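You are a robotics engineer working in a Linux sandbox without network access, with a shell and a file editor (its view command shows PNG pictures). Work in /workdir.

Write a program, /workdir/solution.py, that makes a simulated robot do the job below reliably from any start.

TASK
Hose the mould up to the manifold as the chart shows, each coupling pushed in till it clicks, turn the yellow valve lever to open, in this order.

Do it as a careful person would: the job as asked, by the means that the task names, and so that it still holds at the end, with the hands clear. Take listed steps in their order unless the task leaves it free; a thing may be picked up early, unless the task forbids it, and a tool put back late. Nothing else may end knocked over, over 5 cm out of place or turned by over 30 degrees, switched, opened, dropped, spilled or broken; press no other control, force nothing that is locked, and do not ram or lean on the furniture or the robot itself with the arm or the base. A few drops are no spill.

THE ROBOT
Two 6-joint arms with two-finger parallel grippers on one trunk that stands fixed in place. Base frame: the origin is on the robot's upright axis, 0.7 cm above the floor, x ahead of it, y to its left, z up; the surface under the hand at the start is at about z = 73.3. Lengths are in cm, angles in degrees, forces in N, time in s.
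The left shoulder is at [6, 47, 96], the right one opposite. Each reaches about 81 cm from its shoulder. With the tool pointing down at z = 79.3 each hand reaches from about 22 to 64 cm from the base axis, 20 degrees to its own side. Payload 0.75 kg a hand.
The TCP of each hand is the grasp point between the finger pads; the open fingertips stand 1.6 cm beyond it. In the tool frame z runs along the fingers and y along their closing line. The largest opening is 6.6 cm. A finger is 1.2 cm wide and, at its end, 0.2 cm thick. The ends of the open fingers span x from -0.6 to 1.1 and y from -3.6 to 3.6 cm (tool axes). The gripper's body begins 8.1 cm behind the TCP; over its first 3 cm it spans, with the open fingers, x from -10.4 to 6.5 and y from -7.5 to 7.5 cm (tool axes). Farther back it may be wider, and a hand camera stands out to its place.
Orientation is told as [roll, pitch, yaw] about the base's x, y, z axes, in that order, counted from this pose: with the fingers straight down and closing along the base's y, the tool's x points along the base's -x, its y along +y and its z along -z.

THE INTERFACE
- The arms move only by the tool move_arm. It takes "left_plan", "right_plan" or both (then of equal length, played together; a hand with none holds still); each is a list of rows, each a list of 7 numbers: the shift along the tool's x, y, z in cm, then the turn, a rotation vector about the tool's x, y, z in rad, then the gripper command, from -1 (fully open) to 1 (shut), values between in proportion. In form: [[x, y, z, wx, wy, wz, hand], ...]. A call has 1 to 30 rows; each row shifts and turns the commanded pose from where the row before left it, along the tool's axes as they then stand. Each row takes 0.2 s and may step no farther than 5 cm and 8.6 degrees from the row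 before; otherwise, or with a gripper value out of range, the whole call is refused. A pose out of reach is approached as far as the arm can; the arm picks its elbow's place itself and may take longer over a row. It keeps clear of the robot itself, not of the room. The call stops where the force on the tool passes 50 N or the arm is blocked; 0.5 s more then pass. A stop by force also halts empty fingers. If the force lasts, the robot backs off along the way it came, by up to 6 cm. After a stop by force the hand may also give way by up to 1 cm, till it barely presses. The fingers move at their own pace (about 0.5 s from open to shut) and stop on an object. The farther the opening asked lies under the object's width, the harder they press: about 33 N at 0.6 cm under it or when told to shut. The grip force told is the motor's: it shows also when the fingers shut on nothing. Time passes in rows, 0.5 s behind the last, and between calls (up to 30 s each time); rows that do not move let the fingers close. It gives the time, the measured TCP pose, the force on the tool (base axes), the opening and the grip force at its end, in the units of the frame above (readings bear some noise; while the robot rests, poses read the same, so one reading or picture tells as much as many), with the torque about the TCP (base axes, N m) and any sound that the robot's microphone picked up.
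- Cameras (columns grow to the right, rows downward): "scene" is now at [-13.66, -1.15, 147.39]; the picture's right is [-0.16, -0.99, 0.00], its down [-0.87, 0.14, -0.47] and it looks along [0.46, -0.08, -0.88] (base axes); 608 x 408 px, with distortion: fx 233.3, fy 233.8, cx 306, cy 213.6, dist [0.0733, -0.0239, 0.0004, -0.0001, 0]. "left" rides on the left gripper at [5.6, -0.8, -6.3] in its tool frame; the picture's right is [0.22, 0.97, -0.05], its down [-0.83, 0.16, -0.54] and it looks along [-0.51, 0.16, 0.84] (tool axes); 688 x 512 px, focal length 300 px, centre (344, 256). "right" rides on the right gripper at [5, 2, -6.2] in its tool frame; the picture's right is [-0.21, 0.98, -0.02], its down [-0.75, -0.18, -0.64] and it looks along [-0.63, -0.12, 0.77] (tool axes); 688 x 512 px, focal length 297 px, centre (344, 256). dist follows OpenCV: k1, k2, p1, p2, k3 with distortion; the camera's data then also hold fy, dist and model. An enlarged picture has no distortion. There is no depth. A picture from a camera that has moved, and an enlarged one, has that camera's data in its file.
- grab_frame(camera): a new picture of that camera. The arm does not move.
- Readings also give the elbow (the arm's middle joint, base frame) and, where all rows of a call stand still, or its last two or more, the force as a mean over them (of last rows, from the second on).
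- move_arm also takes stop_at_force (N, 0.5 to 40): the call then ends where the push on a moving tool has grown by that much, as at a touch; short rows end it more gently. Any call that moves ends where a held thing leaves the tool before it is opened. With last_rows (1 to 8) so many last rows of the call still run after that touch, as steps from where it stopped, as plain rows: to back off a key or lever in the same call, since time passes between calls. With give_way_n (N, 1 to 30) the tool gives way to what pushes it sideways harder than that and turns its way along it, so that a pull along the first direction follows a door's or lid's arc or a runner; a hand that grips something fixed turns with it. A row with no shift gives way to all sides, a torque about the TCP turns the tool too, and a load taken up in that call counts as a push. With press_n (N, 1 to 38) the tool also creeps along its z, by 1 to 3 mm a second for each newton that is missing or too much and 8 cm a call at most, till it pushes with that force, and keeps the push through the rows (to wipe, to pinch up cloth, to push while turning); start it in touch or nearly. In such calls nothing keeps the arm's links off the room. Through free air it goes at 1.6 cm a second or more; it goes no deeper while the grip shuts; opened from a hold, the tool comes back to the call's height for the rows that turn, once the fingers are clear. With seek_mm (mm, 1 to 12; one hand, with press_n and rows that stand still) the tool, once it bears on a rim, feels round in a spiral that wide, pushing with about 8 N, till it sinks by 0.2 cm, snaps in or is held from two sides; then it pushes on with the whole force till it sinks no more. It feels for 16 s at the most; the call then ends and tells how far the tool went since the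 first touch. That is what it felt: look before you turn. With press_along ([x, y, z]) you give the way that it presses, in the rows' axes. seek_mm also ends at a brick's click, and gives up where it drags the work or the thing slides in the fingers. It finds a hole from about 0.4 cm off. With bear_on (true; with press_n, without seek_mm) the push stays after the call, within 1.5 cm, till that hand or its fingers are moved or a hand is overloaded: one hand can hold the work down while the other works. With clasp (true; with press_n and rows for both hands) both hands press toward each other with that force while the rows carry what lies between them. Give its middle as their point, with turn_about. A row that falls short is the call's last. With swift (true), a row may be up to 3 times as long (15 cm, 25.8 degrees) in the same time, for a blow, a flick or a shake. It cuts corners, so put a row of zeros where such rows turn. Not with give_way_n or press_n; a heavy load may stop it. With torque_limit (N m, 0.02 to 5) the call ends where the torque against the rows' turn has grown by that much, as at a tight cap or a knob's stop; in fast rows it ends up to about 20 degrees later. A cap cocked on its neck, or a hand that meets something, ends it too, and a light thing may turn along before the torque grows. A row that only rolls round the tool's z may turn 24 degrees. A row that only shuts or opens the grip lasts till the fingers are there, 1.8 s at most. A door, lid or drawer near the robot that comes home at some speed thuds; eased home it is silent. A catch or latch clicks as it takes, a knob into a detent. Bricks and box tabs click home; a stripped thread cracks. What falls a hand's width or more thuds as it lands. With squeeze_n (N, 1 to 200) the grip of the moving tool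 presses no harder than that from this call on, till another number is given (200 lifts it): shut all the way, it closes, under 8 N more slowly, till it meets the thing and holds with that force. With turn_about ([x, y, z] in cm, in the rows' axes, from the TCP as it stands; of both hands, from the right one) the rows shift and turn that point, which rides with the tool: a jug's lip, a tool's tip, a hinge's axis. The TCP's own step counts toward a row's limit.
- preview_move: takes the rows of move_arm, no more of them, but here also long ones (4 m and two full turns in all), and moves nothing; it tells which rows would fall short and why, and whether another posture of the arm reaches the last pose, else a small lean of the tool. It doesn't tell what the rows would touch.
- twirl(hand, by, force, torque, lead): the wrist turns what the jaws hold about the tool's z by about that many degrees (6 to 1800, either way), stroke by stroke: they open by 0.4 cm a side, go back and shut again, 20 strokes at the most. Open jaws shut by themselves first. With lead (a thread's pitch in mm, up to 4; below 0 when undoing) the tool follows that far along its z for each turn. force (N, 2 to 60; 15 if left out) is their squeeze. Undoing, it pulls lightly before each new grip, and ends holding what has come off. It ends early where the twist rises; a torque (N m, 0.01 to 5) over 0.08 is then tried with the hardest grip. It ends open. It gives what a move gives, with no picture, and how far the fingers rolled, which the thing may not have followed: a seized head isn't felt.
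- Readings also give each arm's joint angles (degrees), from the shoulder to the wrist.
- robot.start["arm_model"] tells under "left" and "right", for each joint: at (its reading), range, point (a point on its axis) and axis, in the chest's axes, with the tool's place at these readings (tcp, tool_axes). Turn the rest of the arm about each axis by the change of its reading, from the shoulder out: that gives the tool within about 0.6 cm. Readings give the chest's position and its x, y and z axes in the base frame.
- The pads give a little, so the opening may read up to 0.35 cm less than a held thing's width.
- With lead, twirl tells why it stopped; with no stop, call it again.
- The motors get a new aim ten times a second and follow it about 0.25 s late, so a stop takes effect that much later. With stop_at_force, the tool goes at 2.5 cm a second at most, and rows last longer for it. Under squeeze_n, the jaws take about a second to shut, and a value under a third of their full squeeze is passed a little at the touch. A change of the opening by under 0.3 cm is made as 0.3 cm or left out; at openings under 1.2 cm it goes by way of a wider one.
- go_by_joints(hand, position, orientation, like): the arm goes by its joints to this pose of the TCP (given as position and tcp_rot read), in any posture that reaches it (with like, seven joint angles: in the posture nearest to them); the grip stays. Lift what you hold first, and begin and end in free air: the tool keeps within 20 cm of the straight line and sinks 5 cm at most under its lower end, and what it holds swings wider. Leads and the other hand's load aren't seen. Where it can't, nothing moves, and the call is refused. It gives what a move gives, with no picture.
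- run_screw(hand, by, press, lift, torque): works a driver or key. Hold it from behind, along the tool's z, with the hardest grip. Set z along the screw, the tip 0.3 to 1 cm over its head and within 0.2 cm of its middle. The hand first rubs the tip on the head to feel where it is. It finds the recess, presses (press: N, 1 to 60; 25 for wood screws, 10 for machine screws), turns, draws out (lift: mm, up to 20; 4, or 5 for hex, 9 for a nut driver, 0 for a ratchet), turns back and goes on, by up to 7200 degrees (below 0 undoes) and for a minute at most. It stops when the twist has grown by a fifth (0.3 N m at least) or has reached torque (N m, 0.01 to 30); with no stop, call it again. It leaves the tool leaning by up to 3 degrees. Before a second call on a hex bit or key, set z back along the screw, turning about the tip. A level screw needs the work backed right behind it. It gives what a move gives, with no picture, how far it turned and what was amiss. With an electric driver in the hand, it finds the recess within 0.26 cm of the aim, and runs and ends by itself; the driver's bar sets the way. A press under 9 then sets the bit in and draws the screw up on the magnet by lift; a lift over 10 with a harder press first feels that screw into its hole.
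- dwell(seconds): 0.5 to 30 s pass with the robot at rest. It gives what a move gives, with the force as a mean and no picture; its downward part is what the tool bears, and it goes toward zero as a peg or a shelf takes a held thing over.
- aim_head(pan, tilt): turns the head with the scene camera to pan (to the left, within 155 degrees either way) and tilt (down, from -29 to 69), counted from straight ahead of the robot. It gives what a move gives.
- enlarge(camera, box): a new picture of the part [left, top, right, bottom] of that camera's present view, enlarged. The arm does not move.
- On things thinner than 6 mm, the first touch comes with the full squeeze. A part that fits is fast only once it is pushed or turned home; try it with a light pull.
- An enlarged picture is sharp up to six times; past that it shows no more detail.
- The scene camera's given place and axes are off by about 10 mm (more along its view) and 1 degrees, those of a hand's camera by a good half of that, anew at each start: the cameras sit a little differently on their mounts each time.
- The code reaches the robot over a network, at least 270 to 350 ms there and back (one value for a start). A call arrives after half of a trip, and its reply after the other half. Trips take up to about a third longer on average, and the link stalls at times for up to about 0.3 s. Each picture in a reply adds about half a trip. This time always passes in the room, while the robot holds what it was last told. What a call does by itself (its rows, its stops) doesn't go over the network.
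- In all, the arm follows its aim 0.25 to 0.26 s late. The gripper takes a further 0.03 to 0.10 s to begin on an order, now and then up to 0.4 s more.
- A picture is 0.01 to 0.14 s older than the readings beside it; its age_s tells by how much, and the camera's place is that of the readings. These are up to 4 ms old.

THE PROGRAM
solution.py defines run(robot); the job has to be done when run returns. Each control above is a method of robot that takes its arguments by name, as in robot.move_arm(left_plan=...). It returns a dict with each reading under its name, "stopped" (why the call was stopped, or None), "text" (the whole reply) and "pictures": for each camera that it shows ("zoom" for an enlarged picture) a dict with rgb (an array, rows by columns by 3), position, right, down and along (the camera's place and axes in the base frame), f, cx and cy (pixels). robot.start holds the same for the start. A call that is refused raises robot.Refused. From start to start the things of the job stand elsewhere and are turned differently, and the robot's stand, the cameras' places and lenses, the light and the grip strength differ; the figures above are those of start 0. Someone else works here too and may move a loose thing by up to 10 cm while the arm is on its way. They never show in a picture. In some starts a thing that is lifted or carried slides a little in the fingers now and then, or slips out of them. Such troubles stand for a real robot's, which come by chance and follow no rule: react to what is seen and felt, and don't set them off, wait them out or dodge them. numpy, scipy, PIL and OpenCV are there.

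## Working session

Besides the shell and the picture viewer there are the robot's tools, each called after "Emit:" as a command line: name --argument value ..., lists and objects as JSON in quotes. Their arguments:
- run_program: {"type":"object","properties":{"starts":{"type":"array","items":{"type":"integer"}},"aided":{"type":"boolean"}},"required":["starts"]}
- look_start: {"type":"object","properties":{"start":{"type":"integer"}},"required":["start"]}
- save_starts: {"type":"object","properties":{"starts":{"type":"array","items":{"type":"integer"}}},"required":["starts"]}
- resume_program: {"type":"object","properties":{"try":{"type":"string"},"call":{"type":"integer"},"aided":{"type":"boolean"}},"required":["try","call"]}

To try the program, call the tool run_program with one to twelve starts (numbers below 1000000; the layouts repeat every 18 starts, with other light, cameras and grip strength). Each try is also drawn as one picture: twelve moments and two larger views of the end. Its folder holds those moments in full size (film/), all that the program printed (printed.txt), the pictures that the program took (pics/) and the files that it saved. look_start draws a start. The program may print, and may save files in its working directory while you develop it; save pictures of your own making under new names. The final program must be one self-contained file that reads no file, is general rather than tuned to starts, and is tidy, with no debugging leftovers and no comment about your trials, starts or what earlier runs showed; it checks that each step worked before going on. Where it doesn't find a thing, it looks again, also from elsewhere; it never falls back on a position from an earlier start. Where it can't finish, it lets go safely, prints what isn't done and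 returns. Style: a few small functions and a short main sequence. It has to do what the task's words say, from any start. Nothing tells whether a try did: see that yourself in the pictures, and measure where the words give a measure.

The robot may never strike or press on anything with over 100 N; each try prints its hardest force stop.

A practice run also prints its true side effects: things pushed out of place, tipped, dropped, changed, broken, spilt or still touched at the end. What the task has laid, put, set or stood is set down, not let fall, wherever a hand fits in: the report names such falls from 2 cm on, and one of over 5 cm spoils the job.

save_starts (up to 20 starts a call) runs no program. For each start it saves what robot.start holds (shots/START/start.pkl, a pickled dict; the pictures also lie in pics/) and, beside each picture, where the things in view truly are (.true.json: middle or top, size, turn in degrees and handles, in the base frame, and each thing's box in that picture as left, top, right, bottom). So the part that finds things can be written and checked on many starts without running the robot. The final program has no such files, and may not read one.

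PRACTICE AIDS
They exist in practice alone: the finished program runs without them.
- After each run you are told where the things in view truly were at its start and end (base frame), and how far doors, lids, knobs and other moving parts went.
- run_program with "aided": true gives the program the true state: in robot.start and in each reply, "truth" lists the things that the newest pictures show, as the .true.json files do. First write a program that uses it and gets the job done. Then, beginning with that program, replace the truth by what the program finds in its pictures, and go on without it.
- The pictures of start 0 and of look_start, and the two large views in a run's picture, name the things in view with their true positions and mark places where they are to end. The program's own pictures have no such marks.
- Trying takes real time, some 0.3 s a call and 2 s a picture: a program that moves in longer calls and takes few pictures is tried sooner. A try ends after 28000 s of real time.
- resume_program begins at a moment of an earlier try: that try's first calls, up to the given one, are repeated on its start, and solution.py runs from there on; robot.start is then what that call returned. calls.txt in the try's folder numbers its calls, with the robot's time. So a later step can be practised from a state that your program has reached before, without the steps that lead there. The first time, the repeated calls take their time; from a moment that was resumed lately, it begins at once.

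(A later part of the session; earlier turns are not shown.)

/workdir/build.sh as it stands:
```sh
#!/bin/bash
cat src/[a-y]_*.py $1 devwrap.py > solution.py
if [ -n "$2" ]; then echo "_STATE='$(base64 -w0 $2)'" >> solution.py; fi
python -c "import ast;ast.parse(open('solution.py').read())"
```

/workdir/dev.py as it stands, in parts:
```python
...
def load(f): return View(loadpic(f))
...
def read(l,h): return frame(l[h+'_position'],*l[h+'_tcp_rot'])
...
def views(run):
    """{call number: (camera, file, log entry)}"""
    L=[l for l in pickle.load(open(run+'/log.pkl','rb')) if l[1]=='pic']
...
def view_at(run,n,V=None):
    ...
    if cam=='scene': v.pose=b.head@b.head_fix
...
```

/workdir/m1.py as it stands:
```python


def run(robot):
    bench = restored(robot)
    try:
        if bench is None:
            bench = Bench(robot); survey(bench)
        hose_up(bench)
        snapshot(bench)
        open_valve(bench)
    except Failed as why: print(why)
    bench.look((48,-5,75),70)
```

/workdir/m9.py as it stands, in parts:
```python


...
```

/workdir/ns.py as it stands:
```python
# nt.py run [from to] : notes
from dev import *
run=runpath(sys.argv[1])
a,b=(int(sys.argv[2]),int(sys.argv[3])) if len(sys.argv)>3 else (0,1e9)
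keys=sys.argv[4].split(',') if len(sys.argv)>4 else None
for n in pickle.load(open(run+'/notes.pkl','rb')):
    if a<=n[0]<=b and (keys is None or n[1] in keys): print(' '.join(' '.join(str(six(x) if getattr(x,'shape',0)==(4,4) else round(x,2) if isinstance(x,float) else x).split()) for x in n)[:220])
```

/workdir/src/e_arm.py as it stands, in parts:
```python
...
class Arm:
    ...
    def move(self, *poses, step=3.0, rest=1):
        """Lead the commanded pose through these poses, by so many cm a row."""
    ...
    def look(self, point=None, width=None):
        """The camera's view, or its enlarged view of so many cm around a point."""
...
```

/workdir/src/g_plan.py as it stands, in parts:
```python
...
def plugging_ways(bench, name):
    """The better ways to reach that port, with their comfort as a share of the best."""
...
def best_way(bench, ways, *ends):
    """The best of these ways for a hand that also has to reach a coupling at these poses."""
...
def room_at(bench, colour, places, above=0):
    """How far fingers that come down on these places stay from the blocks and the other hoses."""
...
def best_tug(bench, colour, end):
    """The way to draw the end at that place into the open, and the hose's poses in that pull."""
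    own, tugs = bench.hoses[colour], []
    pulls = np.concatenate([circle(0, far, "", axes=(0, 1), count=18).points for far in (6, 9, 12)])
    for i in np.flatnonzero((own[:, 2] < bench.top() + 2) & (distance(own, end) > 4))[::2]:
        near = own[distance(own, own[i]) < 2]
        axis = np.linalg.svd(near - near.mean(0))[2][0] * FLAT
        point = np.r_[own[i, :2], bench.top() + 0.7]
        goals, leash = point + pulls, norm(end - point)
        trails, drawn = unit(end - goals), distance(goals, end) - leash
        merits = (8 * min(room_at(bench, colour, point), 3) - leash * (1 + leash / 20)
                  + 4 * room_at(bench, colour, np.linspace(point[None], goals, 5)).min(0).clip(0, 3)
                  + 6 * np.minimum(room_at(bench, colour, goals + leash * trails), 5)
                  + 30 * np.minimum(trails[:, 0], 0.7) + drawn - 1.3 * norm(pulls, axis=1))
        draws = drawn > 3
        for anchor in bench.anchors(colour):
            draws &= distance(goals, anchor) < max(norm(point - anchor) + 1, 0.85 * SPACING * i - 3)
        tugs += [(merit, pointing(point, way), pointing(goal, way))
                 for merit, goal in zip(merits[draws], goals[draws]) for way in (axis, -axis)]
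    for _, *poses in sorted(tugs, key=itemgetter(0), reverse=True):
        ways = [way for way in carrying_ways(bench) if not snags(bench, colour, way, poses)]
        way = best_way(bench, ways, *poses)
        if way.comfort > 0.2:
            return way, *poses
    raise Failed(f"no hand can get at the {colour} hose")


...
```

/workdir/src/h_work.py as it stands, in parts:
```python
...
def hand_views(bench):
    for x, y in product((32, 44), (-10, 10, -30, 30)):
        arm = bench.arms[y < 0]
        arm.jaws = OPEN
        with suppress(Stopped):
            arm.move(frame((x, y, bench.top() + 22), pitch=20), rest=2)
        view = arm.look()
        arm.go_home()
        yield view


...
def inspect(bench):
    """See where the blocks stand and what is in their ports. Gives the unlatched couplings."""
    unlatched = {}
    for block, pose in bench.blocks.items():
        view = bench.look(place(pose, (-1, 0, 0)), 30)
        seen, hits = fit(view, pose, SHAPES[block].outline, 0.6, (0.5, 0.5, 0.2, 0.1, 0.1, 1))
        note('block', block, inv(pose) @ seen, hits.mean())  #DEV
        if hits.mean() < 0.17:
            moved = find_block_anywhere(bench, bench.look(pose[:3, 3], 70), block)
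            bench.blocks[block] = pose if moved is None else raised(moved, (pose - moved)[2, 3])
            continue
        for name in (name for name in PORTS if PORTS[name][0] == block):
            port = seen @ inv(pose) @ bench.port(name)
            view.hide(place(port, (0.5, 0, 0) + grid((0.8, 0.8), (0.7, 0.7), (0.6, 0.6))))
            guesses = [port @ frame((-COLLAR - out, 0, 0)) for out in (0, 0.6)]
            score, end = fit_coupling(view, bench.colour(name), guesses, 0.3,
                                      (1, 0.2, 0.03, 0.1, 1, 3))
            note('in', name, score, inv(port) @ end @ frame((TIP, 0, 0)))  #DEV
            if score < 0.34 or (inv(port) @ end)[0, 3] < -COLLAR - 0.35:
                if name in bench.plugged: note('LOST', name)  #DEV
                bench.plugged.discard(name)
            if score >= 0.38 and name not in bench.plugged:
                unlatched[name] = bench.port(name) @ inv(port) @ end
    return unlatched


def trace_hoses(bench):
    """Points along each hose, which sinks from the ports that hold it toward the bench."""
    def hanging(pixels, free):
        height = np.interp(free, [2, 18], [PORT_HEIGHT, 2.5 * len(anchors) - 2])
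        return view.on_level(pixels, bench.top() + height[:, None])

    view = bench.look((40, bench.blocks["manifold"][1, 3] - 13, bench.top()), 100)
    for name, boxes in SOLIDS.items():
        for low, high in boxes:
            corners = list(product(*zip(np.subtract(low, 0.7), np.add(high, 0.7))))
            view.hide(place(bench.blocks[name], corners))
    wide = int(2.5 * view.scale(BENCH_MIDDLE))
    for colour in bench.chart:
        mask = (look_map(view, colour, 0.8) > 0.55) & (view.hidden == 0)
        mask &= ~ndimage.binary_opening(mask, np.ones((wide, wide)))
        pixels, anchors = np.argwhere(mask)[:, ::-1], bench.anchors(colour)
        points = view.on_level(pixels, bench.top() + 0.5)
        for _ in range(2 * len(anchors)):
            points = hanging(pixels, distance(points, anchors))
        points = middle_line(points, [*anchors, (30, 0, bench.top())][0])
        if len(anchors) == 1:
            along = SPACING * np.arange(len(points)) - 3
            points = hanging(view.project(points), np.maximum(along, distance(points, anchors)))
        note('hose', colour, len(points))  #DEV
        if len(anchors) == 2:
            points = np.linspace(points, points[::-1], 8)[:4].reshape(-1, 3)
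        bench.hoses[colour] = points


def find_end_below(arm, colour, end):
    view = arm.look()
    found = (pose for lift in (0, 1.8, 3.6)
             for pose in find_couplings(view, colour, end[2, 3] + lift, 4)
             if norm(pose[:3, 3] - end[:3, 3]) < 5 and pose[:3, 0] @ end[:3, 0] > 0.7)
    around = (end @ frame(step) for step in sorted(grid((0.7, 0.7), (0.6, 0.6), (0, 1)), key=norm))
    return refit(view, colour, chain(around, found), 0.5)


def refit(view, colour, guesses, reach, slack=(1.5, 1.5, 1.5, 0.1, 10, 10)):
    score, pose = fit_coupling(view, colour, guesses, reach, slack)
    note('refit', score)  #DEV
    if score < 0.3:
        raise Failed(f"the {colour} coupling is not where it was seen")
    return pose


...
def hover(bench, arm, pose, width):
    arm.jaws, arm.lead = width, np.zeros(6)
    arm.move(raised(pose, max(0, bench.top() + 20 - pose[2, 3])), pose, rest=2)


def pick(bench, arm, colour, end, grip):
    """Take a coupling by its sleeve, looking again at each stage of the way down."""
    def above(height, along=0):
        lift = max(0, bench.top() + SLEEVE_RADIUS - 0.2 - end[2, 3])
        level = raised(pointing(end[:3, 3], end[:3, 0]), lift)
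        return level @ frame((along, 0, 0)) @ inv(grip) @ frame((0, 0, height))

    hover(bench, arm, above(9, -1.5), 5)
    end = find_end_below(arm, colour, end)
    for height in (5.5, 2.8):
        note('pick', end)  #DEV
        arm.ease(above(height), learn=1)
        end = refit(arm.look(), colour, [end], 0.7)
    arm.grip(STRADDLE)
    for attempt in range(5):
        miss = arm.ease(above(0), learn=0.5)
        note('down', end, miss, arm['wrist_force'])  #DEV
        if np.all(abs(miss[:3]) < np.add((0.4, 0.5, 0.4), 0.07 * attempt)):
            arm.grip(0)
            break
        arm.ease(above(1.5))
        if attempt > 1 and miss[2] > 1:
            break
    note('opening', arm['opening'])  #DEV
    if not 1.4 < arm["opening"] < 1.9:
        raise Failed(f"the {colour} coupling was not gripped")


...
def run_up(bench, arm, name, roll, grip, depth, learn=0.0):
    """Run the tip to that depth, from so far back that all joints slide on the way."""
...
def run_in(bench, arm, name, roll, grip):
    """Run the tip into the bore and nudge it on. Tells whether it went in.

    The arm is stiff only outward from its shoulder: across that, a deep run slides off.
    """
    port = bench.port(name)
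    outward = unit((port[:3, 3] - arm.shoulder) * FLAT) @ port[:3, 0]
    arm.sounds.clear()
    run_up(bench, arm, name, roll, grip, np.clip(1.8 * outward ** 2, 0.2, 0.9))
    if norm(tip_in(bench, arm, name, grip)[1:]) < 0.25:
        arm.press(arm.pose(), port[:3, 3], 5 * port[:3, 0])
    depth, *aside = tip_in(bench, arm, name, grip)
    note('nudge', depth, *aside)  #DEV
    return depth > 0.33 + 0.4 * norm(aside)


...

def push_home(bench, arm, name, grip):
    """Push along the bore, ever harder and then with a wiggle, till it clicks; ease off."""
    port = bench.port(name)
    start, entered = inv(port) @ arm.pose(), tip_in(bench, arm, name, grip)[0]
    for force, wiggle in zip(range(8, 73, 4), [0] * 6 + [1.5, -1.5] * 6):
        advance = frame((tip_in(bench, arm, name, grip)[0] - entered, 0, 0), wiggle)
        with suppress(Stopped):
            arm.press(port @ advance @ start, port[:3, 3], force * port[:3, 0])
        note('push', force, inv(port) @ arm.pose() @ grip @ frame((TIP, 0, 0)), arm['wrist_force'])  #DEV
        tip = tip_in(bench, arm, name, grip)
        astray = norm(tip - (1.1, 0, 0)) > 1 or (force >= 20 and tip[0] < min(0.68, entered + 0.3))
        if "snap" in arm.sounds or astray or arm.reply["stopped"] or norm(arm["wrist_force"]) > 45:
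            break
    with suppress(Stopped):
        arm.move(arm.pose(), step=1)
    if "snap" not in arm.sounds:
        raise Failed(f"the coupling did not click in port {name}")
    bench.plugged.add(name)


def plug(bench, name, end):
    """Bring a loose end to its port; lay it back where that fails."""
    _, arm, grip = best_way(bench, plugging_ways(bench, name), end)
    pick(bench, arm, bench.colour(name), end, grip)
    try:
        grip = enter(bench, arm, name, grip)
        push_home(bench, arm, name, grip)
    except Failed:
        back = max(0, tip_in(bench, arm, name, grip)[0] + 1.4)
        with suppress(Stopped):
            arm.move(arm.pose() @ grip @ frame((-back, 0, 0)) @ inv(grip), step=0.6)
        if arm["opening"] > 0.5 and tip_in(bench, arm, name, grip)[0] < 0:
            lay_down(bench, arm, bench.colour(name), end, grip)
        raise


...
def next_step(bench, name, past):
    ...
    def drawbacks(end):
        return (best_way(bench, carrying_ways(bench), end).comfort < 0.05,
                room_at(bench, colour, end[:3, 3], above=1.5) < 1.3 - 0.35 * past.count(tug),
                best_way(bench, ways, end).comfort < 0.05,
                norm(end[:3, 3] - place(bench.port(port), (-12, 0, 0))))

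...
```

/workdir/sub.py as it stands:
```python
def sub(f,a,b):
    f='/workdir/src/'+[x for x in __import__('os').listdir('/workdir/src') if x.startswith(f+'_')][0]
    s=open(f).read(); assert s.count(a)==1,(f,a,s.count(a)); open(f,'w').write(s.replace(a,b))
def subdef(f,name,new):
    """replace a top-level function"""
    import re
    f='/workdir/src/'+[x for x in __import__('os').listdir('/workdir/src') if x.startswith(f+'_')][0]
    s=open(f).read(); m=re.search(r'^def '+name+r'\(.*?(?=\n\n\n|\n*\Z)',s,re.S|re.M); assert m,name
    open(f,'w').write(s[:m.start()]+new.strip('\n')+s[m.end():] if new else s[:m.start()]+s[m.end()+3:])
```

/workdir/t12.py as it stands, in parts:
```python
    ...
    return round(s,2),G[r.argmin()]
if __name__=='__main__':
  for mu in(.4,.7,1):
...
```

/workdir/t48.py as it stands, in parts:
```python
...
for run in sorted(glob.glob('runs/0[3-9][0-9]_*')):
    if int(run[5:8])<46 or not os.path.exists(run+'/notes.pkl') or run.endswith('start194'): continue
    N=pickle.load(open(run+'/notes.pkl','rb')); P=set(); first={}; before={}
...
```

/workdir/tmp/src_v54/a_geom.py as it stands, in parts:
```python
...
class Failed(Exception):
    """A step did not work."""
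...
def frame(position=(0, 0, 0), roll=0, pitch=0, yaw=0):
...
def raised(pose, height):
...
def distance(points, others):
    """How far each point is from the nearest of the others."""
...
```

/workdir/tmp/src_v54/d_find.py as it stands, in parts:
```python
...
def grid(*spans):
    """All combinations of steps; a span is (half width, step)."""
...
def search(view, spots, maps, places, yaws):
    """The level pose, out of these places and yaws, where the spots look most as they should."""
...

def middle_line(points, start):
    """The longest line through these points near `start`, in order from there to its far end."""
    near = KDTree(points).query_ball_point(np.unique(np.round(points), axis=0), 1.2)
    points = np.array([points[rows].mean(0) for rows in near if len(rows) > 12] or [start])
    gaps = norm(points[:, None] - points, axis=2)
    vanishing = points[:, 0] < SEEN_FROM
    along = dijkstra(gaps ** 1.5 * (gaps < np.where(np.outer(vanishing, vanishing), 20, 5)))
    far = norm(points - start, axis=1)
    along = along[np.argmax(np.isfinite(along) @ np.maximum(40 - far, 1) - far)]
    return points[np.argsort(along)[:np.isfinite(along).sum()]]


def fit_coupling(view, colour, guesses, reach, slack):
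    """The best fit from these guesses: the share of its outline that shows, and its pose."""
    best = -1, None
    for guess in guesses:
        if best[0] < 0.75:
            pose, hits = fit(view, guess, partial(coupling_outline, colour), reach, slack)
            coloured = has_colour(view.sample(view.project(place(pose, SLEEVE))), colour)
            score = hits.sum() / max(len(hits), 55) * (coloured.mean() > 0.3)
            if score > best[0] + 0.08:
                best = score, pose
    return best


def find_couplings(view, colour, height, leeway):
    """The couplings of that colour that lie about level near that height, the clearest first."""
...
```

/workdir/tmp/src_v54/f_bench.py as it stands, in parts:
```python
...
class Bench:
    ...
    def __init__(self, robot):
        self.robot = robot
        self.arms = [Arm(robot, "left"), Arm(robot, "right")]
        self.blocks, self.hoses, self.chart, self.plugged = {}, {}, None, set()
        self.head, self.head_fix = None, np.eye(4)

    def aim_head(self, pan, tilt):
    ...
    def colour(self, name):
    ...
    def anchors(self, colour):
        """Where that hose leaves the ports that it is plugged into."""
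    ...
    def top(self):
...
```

View /workdir/tmp/m.png

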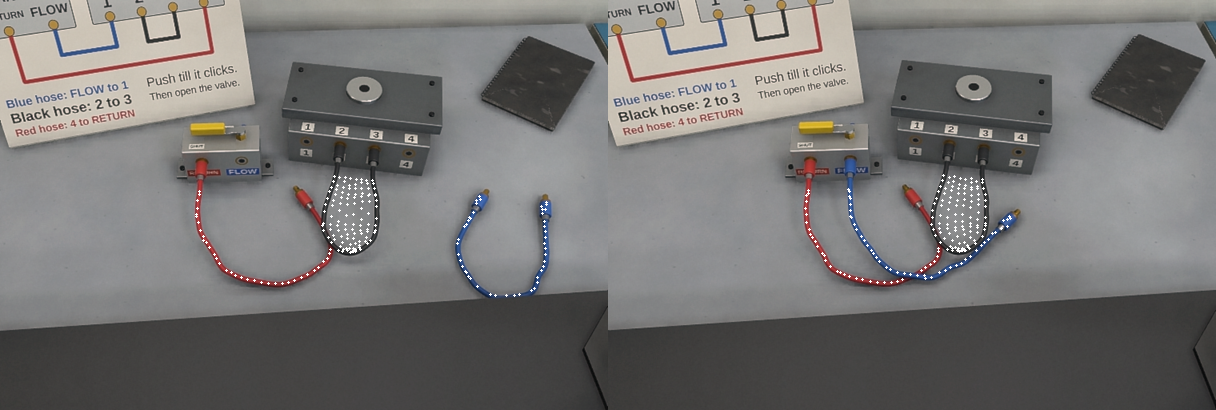

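```bash
cd /workdir && cat > t50.py <<'EOF'
from dev import *
import dev, re
from multiprocessing import Pool
src=re.search(r'def middle_line.*?(?=\n\n\n)',open('src/d_find.py').read(),re.S)[0]
def job(run):
    out=[]; N=pickle.load(open(run+'/notes.pkl','rb')); V=views(run)
    for n in sorted({x[0] for x in N if x[1]=='hose'}):
        res=[]
        for gap in (5,8,10):
            exec(src.replace('20, 5)',f'20, {gap})'),vars(dev))
            v,b,_,r=view_at(run,n,V); b.look=lambda *a:v; trace_hoses(b); row={}
            for c,p in b.hoses.items():
                T=[t['centre'] for t in r['truth'] if t['name']==c+' coupling']
                row[c]=(len(p), float(distance(p[-1],T)) if len(T)==2 and len(b.anchors(c))<2 else 0)
            res.append(row)
        out+=[(run[5:],n,c,[x[c] for x in res]) for c in b.hoses]
    return out
if __name__=='__main__':
    R=sum(Pool(6).map(job,sorted(glob.glob('runs/05[236]_*'))),[])
    print(len(R),[sum(x[3][i][1]>3.5 for x in R) for i in range(3)])
    for x in R:
        if len({y[0] for y in x[3]})>1: print(*x[:3],[(a,round(b)) for a,b in x[3]],end=' | ')
EOF
timeout 560 python t50.py | cut -c1-3500
```

```text
1191 [59, 101, 128]
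052_start57 231 black [(228, 0), (228, 0), (248, 0)] | 052_start57 282 black [(232, 0), (248, 0), (248, 0)] | 052_start59 48 red [(62, 10), (81, 2), (81, 2)] | 052_start59 70 black [(90, 2), (90, 2), (92, 10)] | 052_start59 70 red [(62, 10), (81, 2), (81, 2)] | 052_start59 107 black [(75, 1), (77, 8), (78, 8)] | 052_start59 107 red [(63, 10), (83, 2), (83, 2)] | 052_start61 42 black [(79, 1), (97, 13), (97, 13)] | 052_start61 132 black [(264, 0), (264, 0), (276, 0)] | 052_start63 100 black [(71, 0), (71, 0), (73, 9)] | 052_start66 123 black [(39, 15), (46, 22), (46, 22)] | 052_start66 191 black [(56, 0), (116, 0), (116, 0)] | 052_start66 227 black [(180, 0), (180, 0), (184, 0)] | 052_start67 136 black [(308, 0), (328, 0), (328, 0)] | 052_start67 170 black [(284, 0), (300, 0), (300, 0)] | 052_start67 224 black [(280, 0), (280, 0), (308, 0)] | 052_start67 224 red [(42, 20), (92, 1), (92, 1)] | 052_start68 104 black [(53, 1), (65, 1), (65, 1)] | 052_start68 264 red [(70, 10), (87, 1), (87, 1)] | 052_start70 151 black [(204, 0), (204, 0), (236, 0)] | 052_start71 70 black [(88, 1), (88, 1), (90, 9)] | 052_start71 105 black [(76, 1), (76, 1), (79, 13)] | 052_start71 142 black [(73, 1), (76, 5), (76, 5)] | 052_start73 104 black [(72, 1), (76, 1), (76, 1)] | 052_start73 247 black [(200, 0), (212, 0), (212, 0)] | 053_start74 163 black [(156, 0), (156, 0), (164, 0)] | 053_start74 197 black [(156, 0), (164, 0), (164, 0)] | 053_start75 210 black [(240, 0), (240, 0), (252, 0)] | 053_start75 263 black [(236, 0), (236, 0), (244, 0)] | 053_start75 285 black [(244, 0), (316, 0), (316, 0)] | 053_start75 299 black [(240, 0), (240, 0), (316, 0)] | 053_start75 319 black [(244, 0), (244, 0), (252, 0)] | 053_start75 333 black [(244, 0), (244, 0), (260, 0)] | 053_start75 347 black [(244, 0), (244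, 0), (268, 0)] | 053_start76 86 black [(67, 1), (67, 1), (70, 19)] | 053_start76 120 black [(196, 0), (212, 0), (212, 0)] | 053_start76 137 black [(256, 0), (316, 0), (316, 0)] | 053_start76 241 blue [(96, 0), (172, 0), (172, 0)] | 053_start76 255 blue [(96, 0), (172, 0), (172, 0)] | 053_start76 269 blue [(96, 0), (172, 0), (172, 0)] | 053_start77 72 black [(90, 2), (90, 2), (93, 10)] | 053_start77 108 black [(76, 1), (79, 8), (79, 8)] | 053_start79 64 black [(94, 1), (96, 8), (96, 8)] | 053_start79 102 black [(88, 1), (92, 9), (95, 9)] | 053_start79 137 black [(300, 0), (316, 0), (340, 0)] | 053_start79 176 black [(308, 0), (316, 0), (316, 0)] | 053_start84 123 black [(49, 1), (68, 1), (68, 1)] | 053_start84 190 black [(172, 0), (172, 0), (188, 0)] | 053_start85 141 black [(268, 0), (300, 0), (300, 0)] | 053_start85 188 black [(272, 0), (316, 0), (316, 0)] | 053_start88 137 black [(192, 0), (192, 0), (220, 0)] | 053_start89 70 black [(89, 1), (89, 1), (91, 9)] | 053_start89 108 black [(82, 1), (82, 1), (84, 1)] | 056_start181 106 black [(74, 1), (78, 1), (78, 1)] | 056_start181 305 black [(240, 0), (260, 0), (260, 0)] | 056_start183 209 black [(228, 0), (228, 0), (236, 0)] | 056_start183 276 black [(224, 0), (224, 0), (232, 0)] | 056_start183 290 black [(228, 0), (236, 0), (236, 0)] | 056_start183 304 black [(220, 0), (220, 0), (236, 0)] | 056_start183 341 black [(224, 0), (224, 0), (232, 0)] | 056_start184 87 black [(74, 0), (74, 0), (77, 18)] | 056_start184 138 black [(216, 0), (280, 0), (304, 0)] | 056_start185 70 black [(102, 2), (102, 2), (105, 10)] | 056_start185 107 black [(81, 1), (84, 8), (84, 8)] | 056_start185 141 black [(284, 0), (292, 0), (292, 0)] | 056
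```

```bash
cd /workdir && cat > tmp/ed.py <<'EOF'
from sub import *
sub('d','''def middle_line(points, start):
    """The longest line through these points near `start`, in order from there to its far end."""''','''def middle_line(points, start, bridge):
    """The longest line through these points near `start`, in order from there to its far end."""''')
sub('d','''np.outer(vanishing, vanishing), 20, 5)))''','''np.outer(vanishing, vanishing), 20, bridge)))''')
sub('h','''        points = middle_line(points, [*anchors, (30, 0, bench.top())][0])
''','''        start = anchors[0] if anchors else (30, 0, bench.top())
        points = middle_line(points, start, bridge=5 if colour == "black" else 9)
''')
# clicks
sub('f','''        self.head, self.head_fix = None, np.eye(4)
''','''        self.clicks = {}  # the push at which the coupling that is now in each port has clicked
        self.head, self.head_fix = None, np.eye(4)
''')
sub('h','''                bench.plugged.discard(name)
''','''                bench.plugged.discard(name)
            if score < 0.25:
                bench.clicks.pop(name, None)
''')
sub('h','''    arm.jaws, arm.lead = width, np.zeros(6)
    arm.move(raised(pose''','''    arm.jaws, arm.lead, arm.sounds = width, np.zeros(6), []
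    arm.move(raised(pose''')
sub('h','''    arm.sounds.clear()
    run_up(''','''    run_up(''')
sub('h','''    arm.sounds.clear()
    push_home(''','''    push_home(''')
sub('h','''    """Push along the bore, ever harder and then with a wiggle, till it clicks; ease off."""
''','''    """Push along the bore, ever harder and then with a wiggle, till it clicks; ease off.

    A coupling that has only been drawn back within its latch goes home without a new click.
    """
''')
sub('h','''    if "snap" not in arm.sounds:
        raise Failed(f"the coupling did not click in port {name}")
''','''    if "snap" in arm.sounds:
        bench.clicks[name] = force
    elif force <= bench.clicks.get(name, np.inf):
        raise Failed(f"the coupling did not click in port {name}")
''')
sub('h','''1.3 - 0.35 * past.count(tug)''','''1.3 - 0.5 * past.count(tug)''')
sub('g','''        merits = (8 * min(room_at(bench, colour, point), 3) - leash * (1 + leash / 20)
                  + 4 * room_at(bench, colour, np.linspace(point[None], goals, 5)).min(0).clip(0, 3)
''','''        rooms = room_at(bench, colour, np.linspace(point[None], goals, 7))
        merits = (8 * np.minimum(rooms[0], 3) - leash * (1 + leash / 20)
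                  + np.interp(rooms.min(0), [-1, 0.5, 3], [-60, 2, 12])
''')
EOF
PYTHONPATH=. python tmp/ed.py; rm -f tmp/m.png; python t37.py 056.194:267 056.194:281 056.194:298 056.194:330 056.196:230 056.193:211 056.193:225 056.193:293 056.193:350 056.184:204 056.184:317 053.76:124 053.76:242 053.88:238 053.88:255 053.88:287 053.84:224 053.84:283 053.90:295 053.104:286
```

```text
(no output)
```

View /workdir/tmp/m.png

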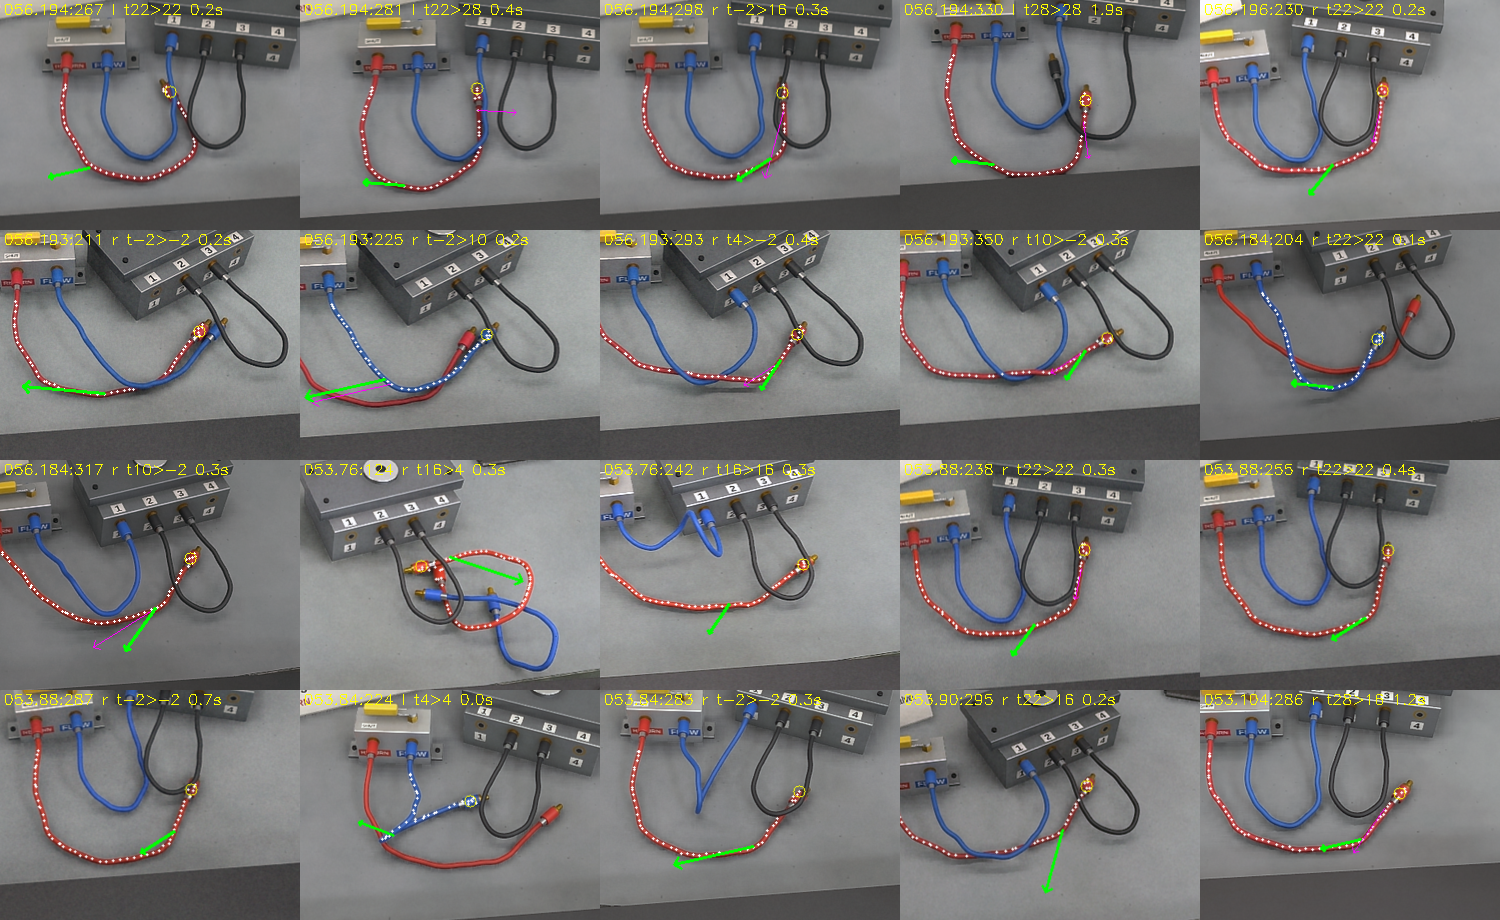

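```bash
cd /workdir && cat > tmp/ed.py <<'EOF'
from sub import *
sub('h','''            if score < 0.25:
                bench.clicks.pop(name, None)
''','')
sub('h','''    _, arm, grip = best_way(bench, plugging_ways(bench, name), end)
''','''    _, arm, grip = best_way(bench, plugging_ways(bench, name), end)
    bench.clicks.pop(name, None)
''')
subdef('h','find_end_below','''def guesses_around(view, colour, end):
    """Where a coupling that the head camera saw at `end` may lie in a hand's view."""
    yield from (end @ frame(step) for step in sorted(grid((0.7, 0.7), (0.6, 0.6), (0, 1)), key=norm))
    for lift in (0, 1.8, 3.6):
        for pose in find_couplings(view, colour, end[2, 3] + lift, 4):
            if norm(pose[:3, 3] - end[:3, 3]) < 5 and pose[:3, 0] @ end[:3, 0] > 0.7:
                yield pose
'''.replace('''    yield from (end @ frame(step) for step in sorted(grid((0.7, 0.7), (0.6, 0.6), (0, 1)), key=norm))
''','''    for step in sorted(grid((0.7, 0.7), (0.6, 0.6), (0, 1)), key=norm):
        yield end @ frame(step)
'''))
sub('h','''def refit(view, colour, guesses, reach, slack=(1.5, 1.5, 1.5, 0.1, 10, 10)):''','''def refit(view, colour, guesses, reach, slack):''')
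sub('h','''def pick(bench, arm, colour, end, grip):''','''def pick(bench, arm, colour, end, grip, slack=(1.5, 1.5, 1.5, 0.1, 10, 10)):''')
sub('h','''    end = find_end_below(arm, colour, end)
''','''    view = arm.look()
    end = refit(view, colour, guesses_around(view, colour, end), 0.5, slack)
''')
sub('h','''[end], 0.7)''','''[end], 0.7, slack)''')
sub('h','''    pick(bench, arm, bench.colour(name), end, grip)
    push_home(''','''    pick(bench, arm, bench.colour(name), end, grip, slack=(0.5, 0.5, 0.3, 0.1, 0.5, 0.5))
    push_home(''')
EOF
PYTHONPATH=. python tmp/ed.py; python ns.py 056.180 205 255 run,nudge,push | cut -c1-110 | tail -16; echo; python ns.py 056.181 215 253 run,nudge,push | cut -c1-110; echo; python ns.py 056.184 218 285 ends,down,opening | cut -c1-190; rm -f tmp/m.png; python pv.py 056.184 3 0.7 228 245 276
```

```text
222 run -1 [ -1.73 0.39 -0.96 -16.82 0.7 -0.21] [-12.4, 10.4, 1.8]
225 run -0.6 [ -0.52 0.07 -0.15 -18.25 0.15 0.3 ] [-11.4, 10.2, 1.3]
228 run 0.81 [ 0.28 -0.22 -0.34 -17.39 1.33 0.19] [-7.5, 4.3, 5.2]
228 nudge 0.28 -0.22 -0.34
230 run -0.6 [ -0.42 -0.15 -0. -17.86 0.2 0.15] [-11.8, 10.7, 1.9]
233 run -0.6 [ -0.5 -0.12 -0.29 -18.17 0.24 0.39] [-13.4, 11.0, 2.0]
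236 run -0.6 [ -0.59 -0.13 -0.13 -18.11 0.16 0.32] [-15.2, 11.9, 1.5]
239 run 0.81 [ 0.62 -0. -0.21 -17.88 0.39 0.11] [-17.5, 13.6, 4.2]
240 nudge 0.89 0.03 -0.18
241 push 8 [ 0.99 0.04 -0.19 -18.27 0.33 -0.51] [-19.5, 7.3, 2.9]
242 push 12 [ 1.04 0.02 -0.18 -18.17 0.79 0.42] [-15.3, 1.1, 4.1]
243 push 16 [ 1.06 0.02 -0.18 -18.17 0.79 0.52] [-16.1, -2.1, 1.4]
244 push 20 [ 1.12 -0. -0.2 -18.28 0.78 1.02] [-9.5, -7.7, 6.3]
245 push 24 [ 1.12 0.02 -0.2 -18.18 0.77 1.32] [-40.5, 14.5, 2.9]
246 push 28 [ 1.14 0.01 -0.2 -17.98 0.76 1.34] [-27.2, 4.0, 2.1]
247 push 32 [ 1.17 0.04 -0.2 -16.77 0.62 1.41] [-45.7, 17.8, 2.8]

232 run -1 [ -1.5 0.3 -1.06 -11.32 0.77 0.2 ] [-13.7, 11.3, 1.9]
235 run -0.6 [ -0.63 -0.05 0.03 -11.83 -0.24 -0.33] [-14.2, 11.8, 1.4]
238 run 0.9 [ 0.5 -0.02 -0.14 -11.35 0.95 0.07] [-20.6, 14.9, 3.1]
239 nudge 0.53 -0.01 -0.14
240 push 8 [ 0.7 -0.02 -0.15 -11.07 1.54 -0.45] [-21.4, 11.6, -0.5]
241 push 12 [ 0.86 0. -0.18 -10.87 1.74 -0.46] [-26.8, 13.1, 1.4]
242 push 16 [ 0.95 -0.01 -0.18 -10.88 1.73 -0.77] [-33.4, 13.4, 0.1]
243 push 20 [ 1.18 -0.01 -0.18 -10.88 1.44 -0.47] [-13.1, -5.5, 0.0]
244 push 24 [ 1.21 -0.02 -0.2 -10.78 1.75 -0.18] [-35.1, 12.2, 0.4]
245 push 28 [ 1.22 -0.03 -0.19 -10.67 1.86 0.22] [-45.1, 19.2, 1.5]

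222 ends blue [ 33.02 -17.26 75.68 0.02 5.87 -71.52] ([33.6, -17.7, 75.0], 105.0, 87) ([48.6, -1.6, 79.6], 6.0, 91)
230 down [ 33.52 -17.38 75.23 -0.06 4.65 -72.4 ] [-0.11 0.07 0.32 0. 0. -0. ] [1.2, 1.5, 10.7]
231 opening 1.95
239 ends blue [ 33.41 -17.15 75.68 0.19 6.64 -68.76] ([34.0, -17.6, 75.0], 108.0, 87) ([48.6, -1.6, 79.6], 6.0, 91)
247 down [ 33.92 -17.29 75.17 0.1 5.04 -69.64] [0.02 0. 0.22 0. 0.01 0. ] [-0.5, 0.6, 10.1]
248 opening 2.07
256 ends blue [ 34.01 -17.09 75.27 0.29 6.88 -67.23] ([34.3, -17.4, 75.0], 109.0, 87) ([48.6, -1.6, 79.6], 6.0, 90)
260 opening 0.66
270 ends blue [ 32.8 -12.11 75.21 0.32 7.74 -67.32] ([33.0, -12.4, 75.0], 108.0, 85) ([48.6, -1.6, 79.6], 5.0, 91)
278 down [ 32.94 -12.14 75.27 0.2 7.09 -68.21] [ 0.05 -0.06 0.17 -0.01 -0. -0. ] [-0.4, 0.0, 8.1]
279 opening 1.99
```

View /workdir/tmp/m.png

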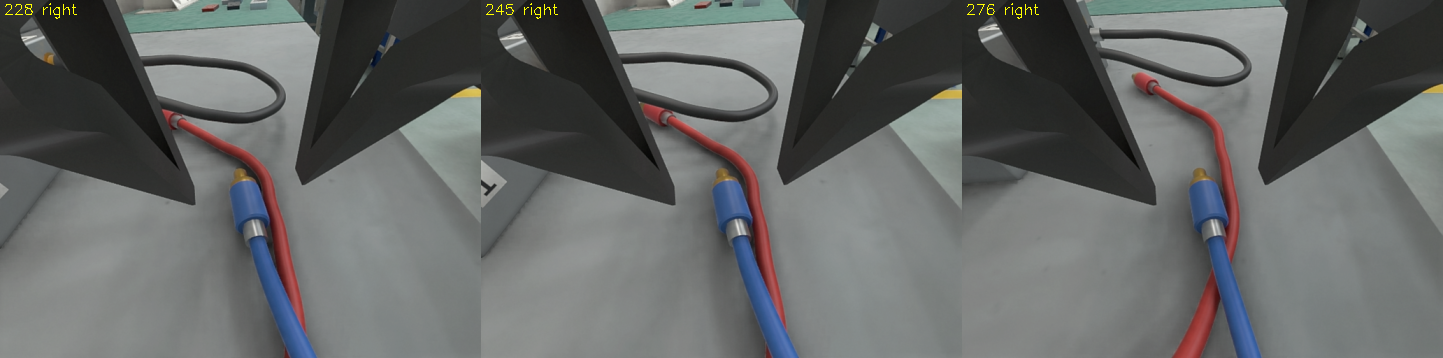

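```bash
cd /workdir && sed 's/        hose_up(bench)/        bench.clicks={"3":24,"2":24}; hose_up(bench)/' m1.py > m9.py && ./build.sh m9.py runs/056_start194/state345.pkl
```

```text
(no output)
```

Emit:
resume_program --try "056_start194" --call 345 --aided true

```text
start 194: the program ran to its end; ended at 1039 s after 218 calls; force stops 0; side effects: none; picture: runs/057_start194/film.png
truly, at the start (base frame, cm): black hose middle [24.5, 27.2, 74.4]; black coupling middle [37.0, 24.9, 74.7], turned -121.0 degrees; black coupling middle [28.0, 16.4, 74.7], turned -130.0 degrees; red hose middle [29.8, 0.3, 74.3]; red coupling middle [38.9, 15.4, 74.7], turned -61.0 degrees; red coupling middle [41.5, -6.0, 74.7], turned -57.0 degrees; blue hose middle [28.1, -35.2, 74.4]; blue coupling middle [38.8, -34.7, 74.7], turned -129.0 degrees; blue coupling middle [36.7, -44.7, 74.7], turned -109.0 degrees; yellow valve lever middle [49.3, 8.0, 83.8], turned to 0.0 degrees (shut 0.0, open 90.0); steel mould middle [55.0, -17.0, 79.1], turned -103.0 degrees
truly, at the end (base frame, cm): black hose middle [36.4, -13.0, 77.5]; black coupling middle [47.0, -12.3, 79.4], turned -104.0 degrees; black coupling middle [45.7, -17.8, 79.4], turned -103.0 degrees; red hose middle [35.8, -5.8, 78.5]; red coupling middle [45.1, 10.1, 79.4], turned -92.0 degrees; red coupling middle [44.5, -23.3, 79.4], turned -103.0 degrees; blue hose middle [36.2, -1.8, 76.9]; blue coupling middle [44.9, 3.7, 79.4], turned -92.0 degrees; blue coupling middle [48.2, -6.9, 79.4], turned -101.0 degrees; yellow valve lever middle [53.7, 3.4, 83.8], turned to 90.0 degrees (shut 0.0, open 90.0)
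truly, parts that move: yellow valve lever turns from 0 (shut) to 90 (open) degrees: 0 at the start, 0 to 90 on the way, 90 at the end
```

```bash
cd /workdir && python su.py 057; python ns.py 057.194 345 375 pick,push,heard,refit | cut -c1-110; ./build.sh m1.py
```

```text
057_start194 @345 ? F36 LOST3 | @369 TUG black r t28 op0.47 | @383 shift black r t-2 | @403 2 r1.0 t16 F24 | @437 TUG red l t28 op0.65 | @451 shift red r t-2 | @473 4 r0.8 t10 F24 | @509 lever [89, 0]
349 refit 0.74
349 pick [ 45.16 -18.1 79.36 0.03 0.32 -15. ]
351 refit 0.75
351 pick [ 45.18 -18.11 79.37 0.03 0.22 -15.14]
353 refit 0.71
357 push 8 [ 1.04 0.08 -0.23 0.01 -0.1 -1.53] [-7.8, 2.2, 5.1]
358 push 12 [ 1.05 0.08 -0.23 0. -0.1 -1.33] [-19.3, -4.3, 2.4]
359 push 16 [ 1.08 0.04 -0.24 -0.09 -0.09 -1.05] [-24.4, -4.3, 2.1]
360 push 20 [ 1.4 -0.01 -0.23 -0.1 -0.27 -0.55] [-23.9, -1.6, 1.6]
361 push 24 [ 1.48 0. -0.23 -0.1 -0.38 -0.65] [-29.2, -3.5, 0.6]
362 push 28 [ 1.5 -0.01 -0.23 -0.2 -0.38 -0.68] [-34.7, -5.6, 3.2]
363 push 32 [ 1.88 0.03 -0.22 0.57 -0.67 -0.55] [-20.0, 6.5, 4.1]
364 push 36 [ 2.27 -0.01 -0.14 -1.55 -0.77 -0.08] [-35.8, -6.7, 0.0]
```

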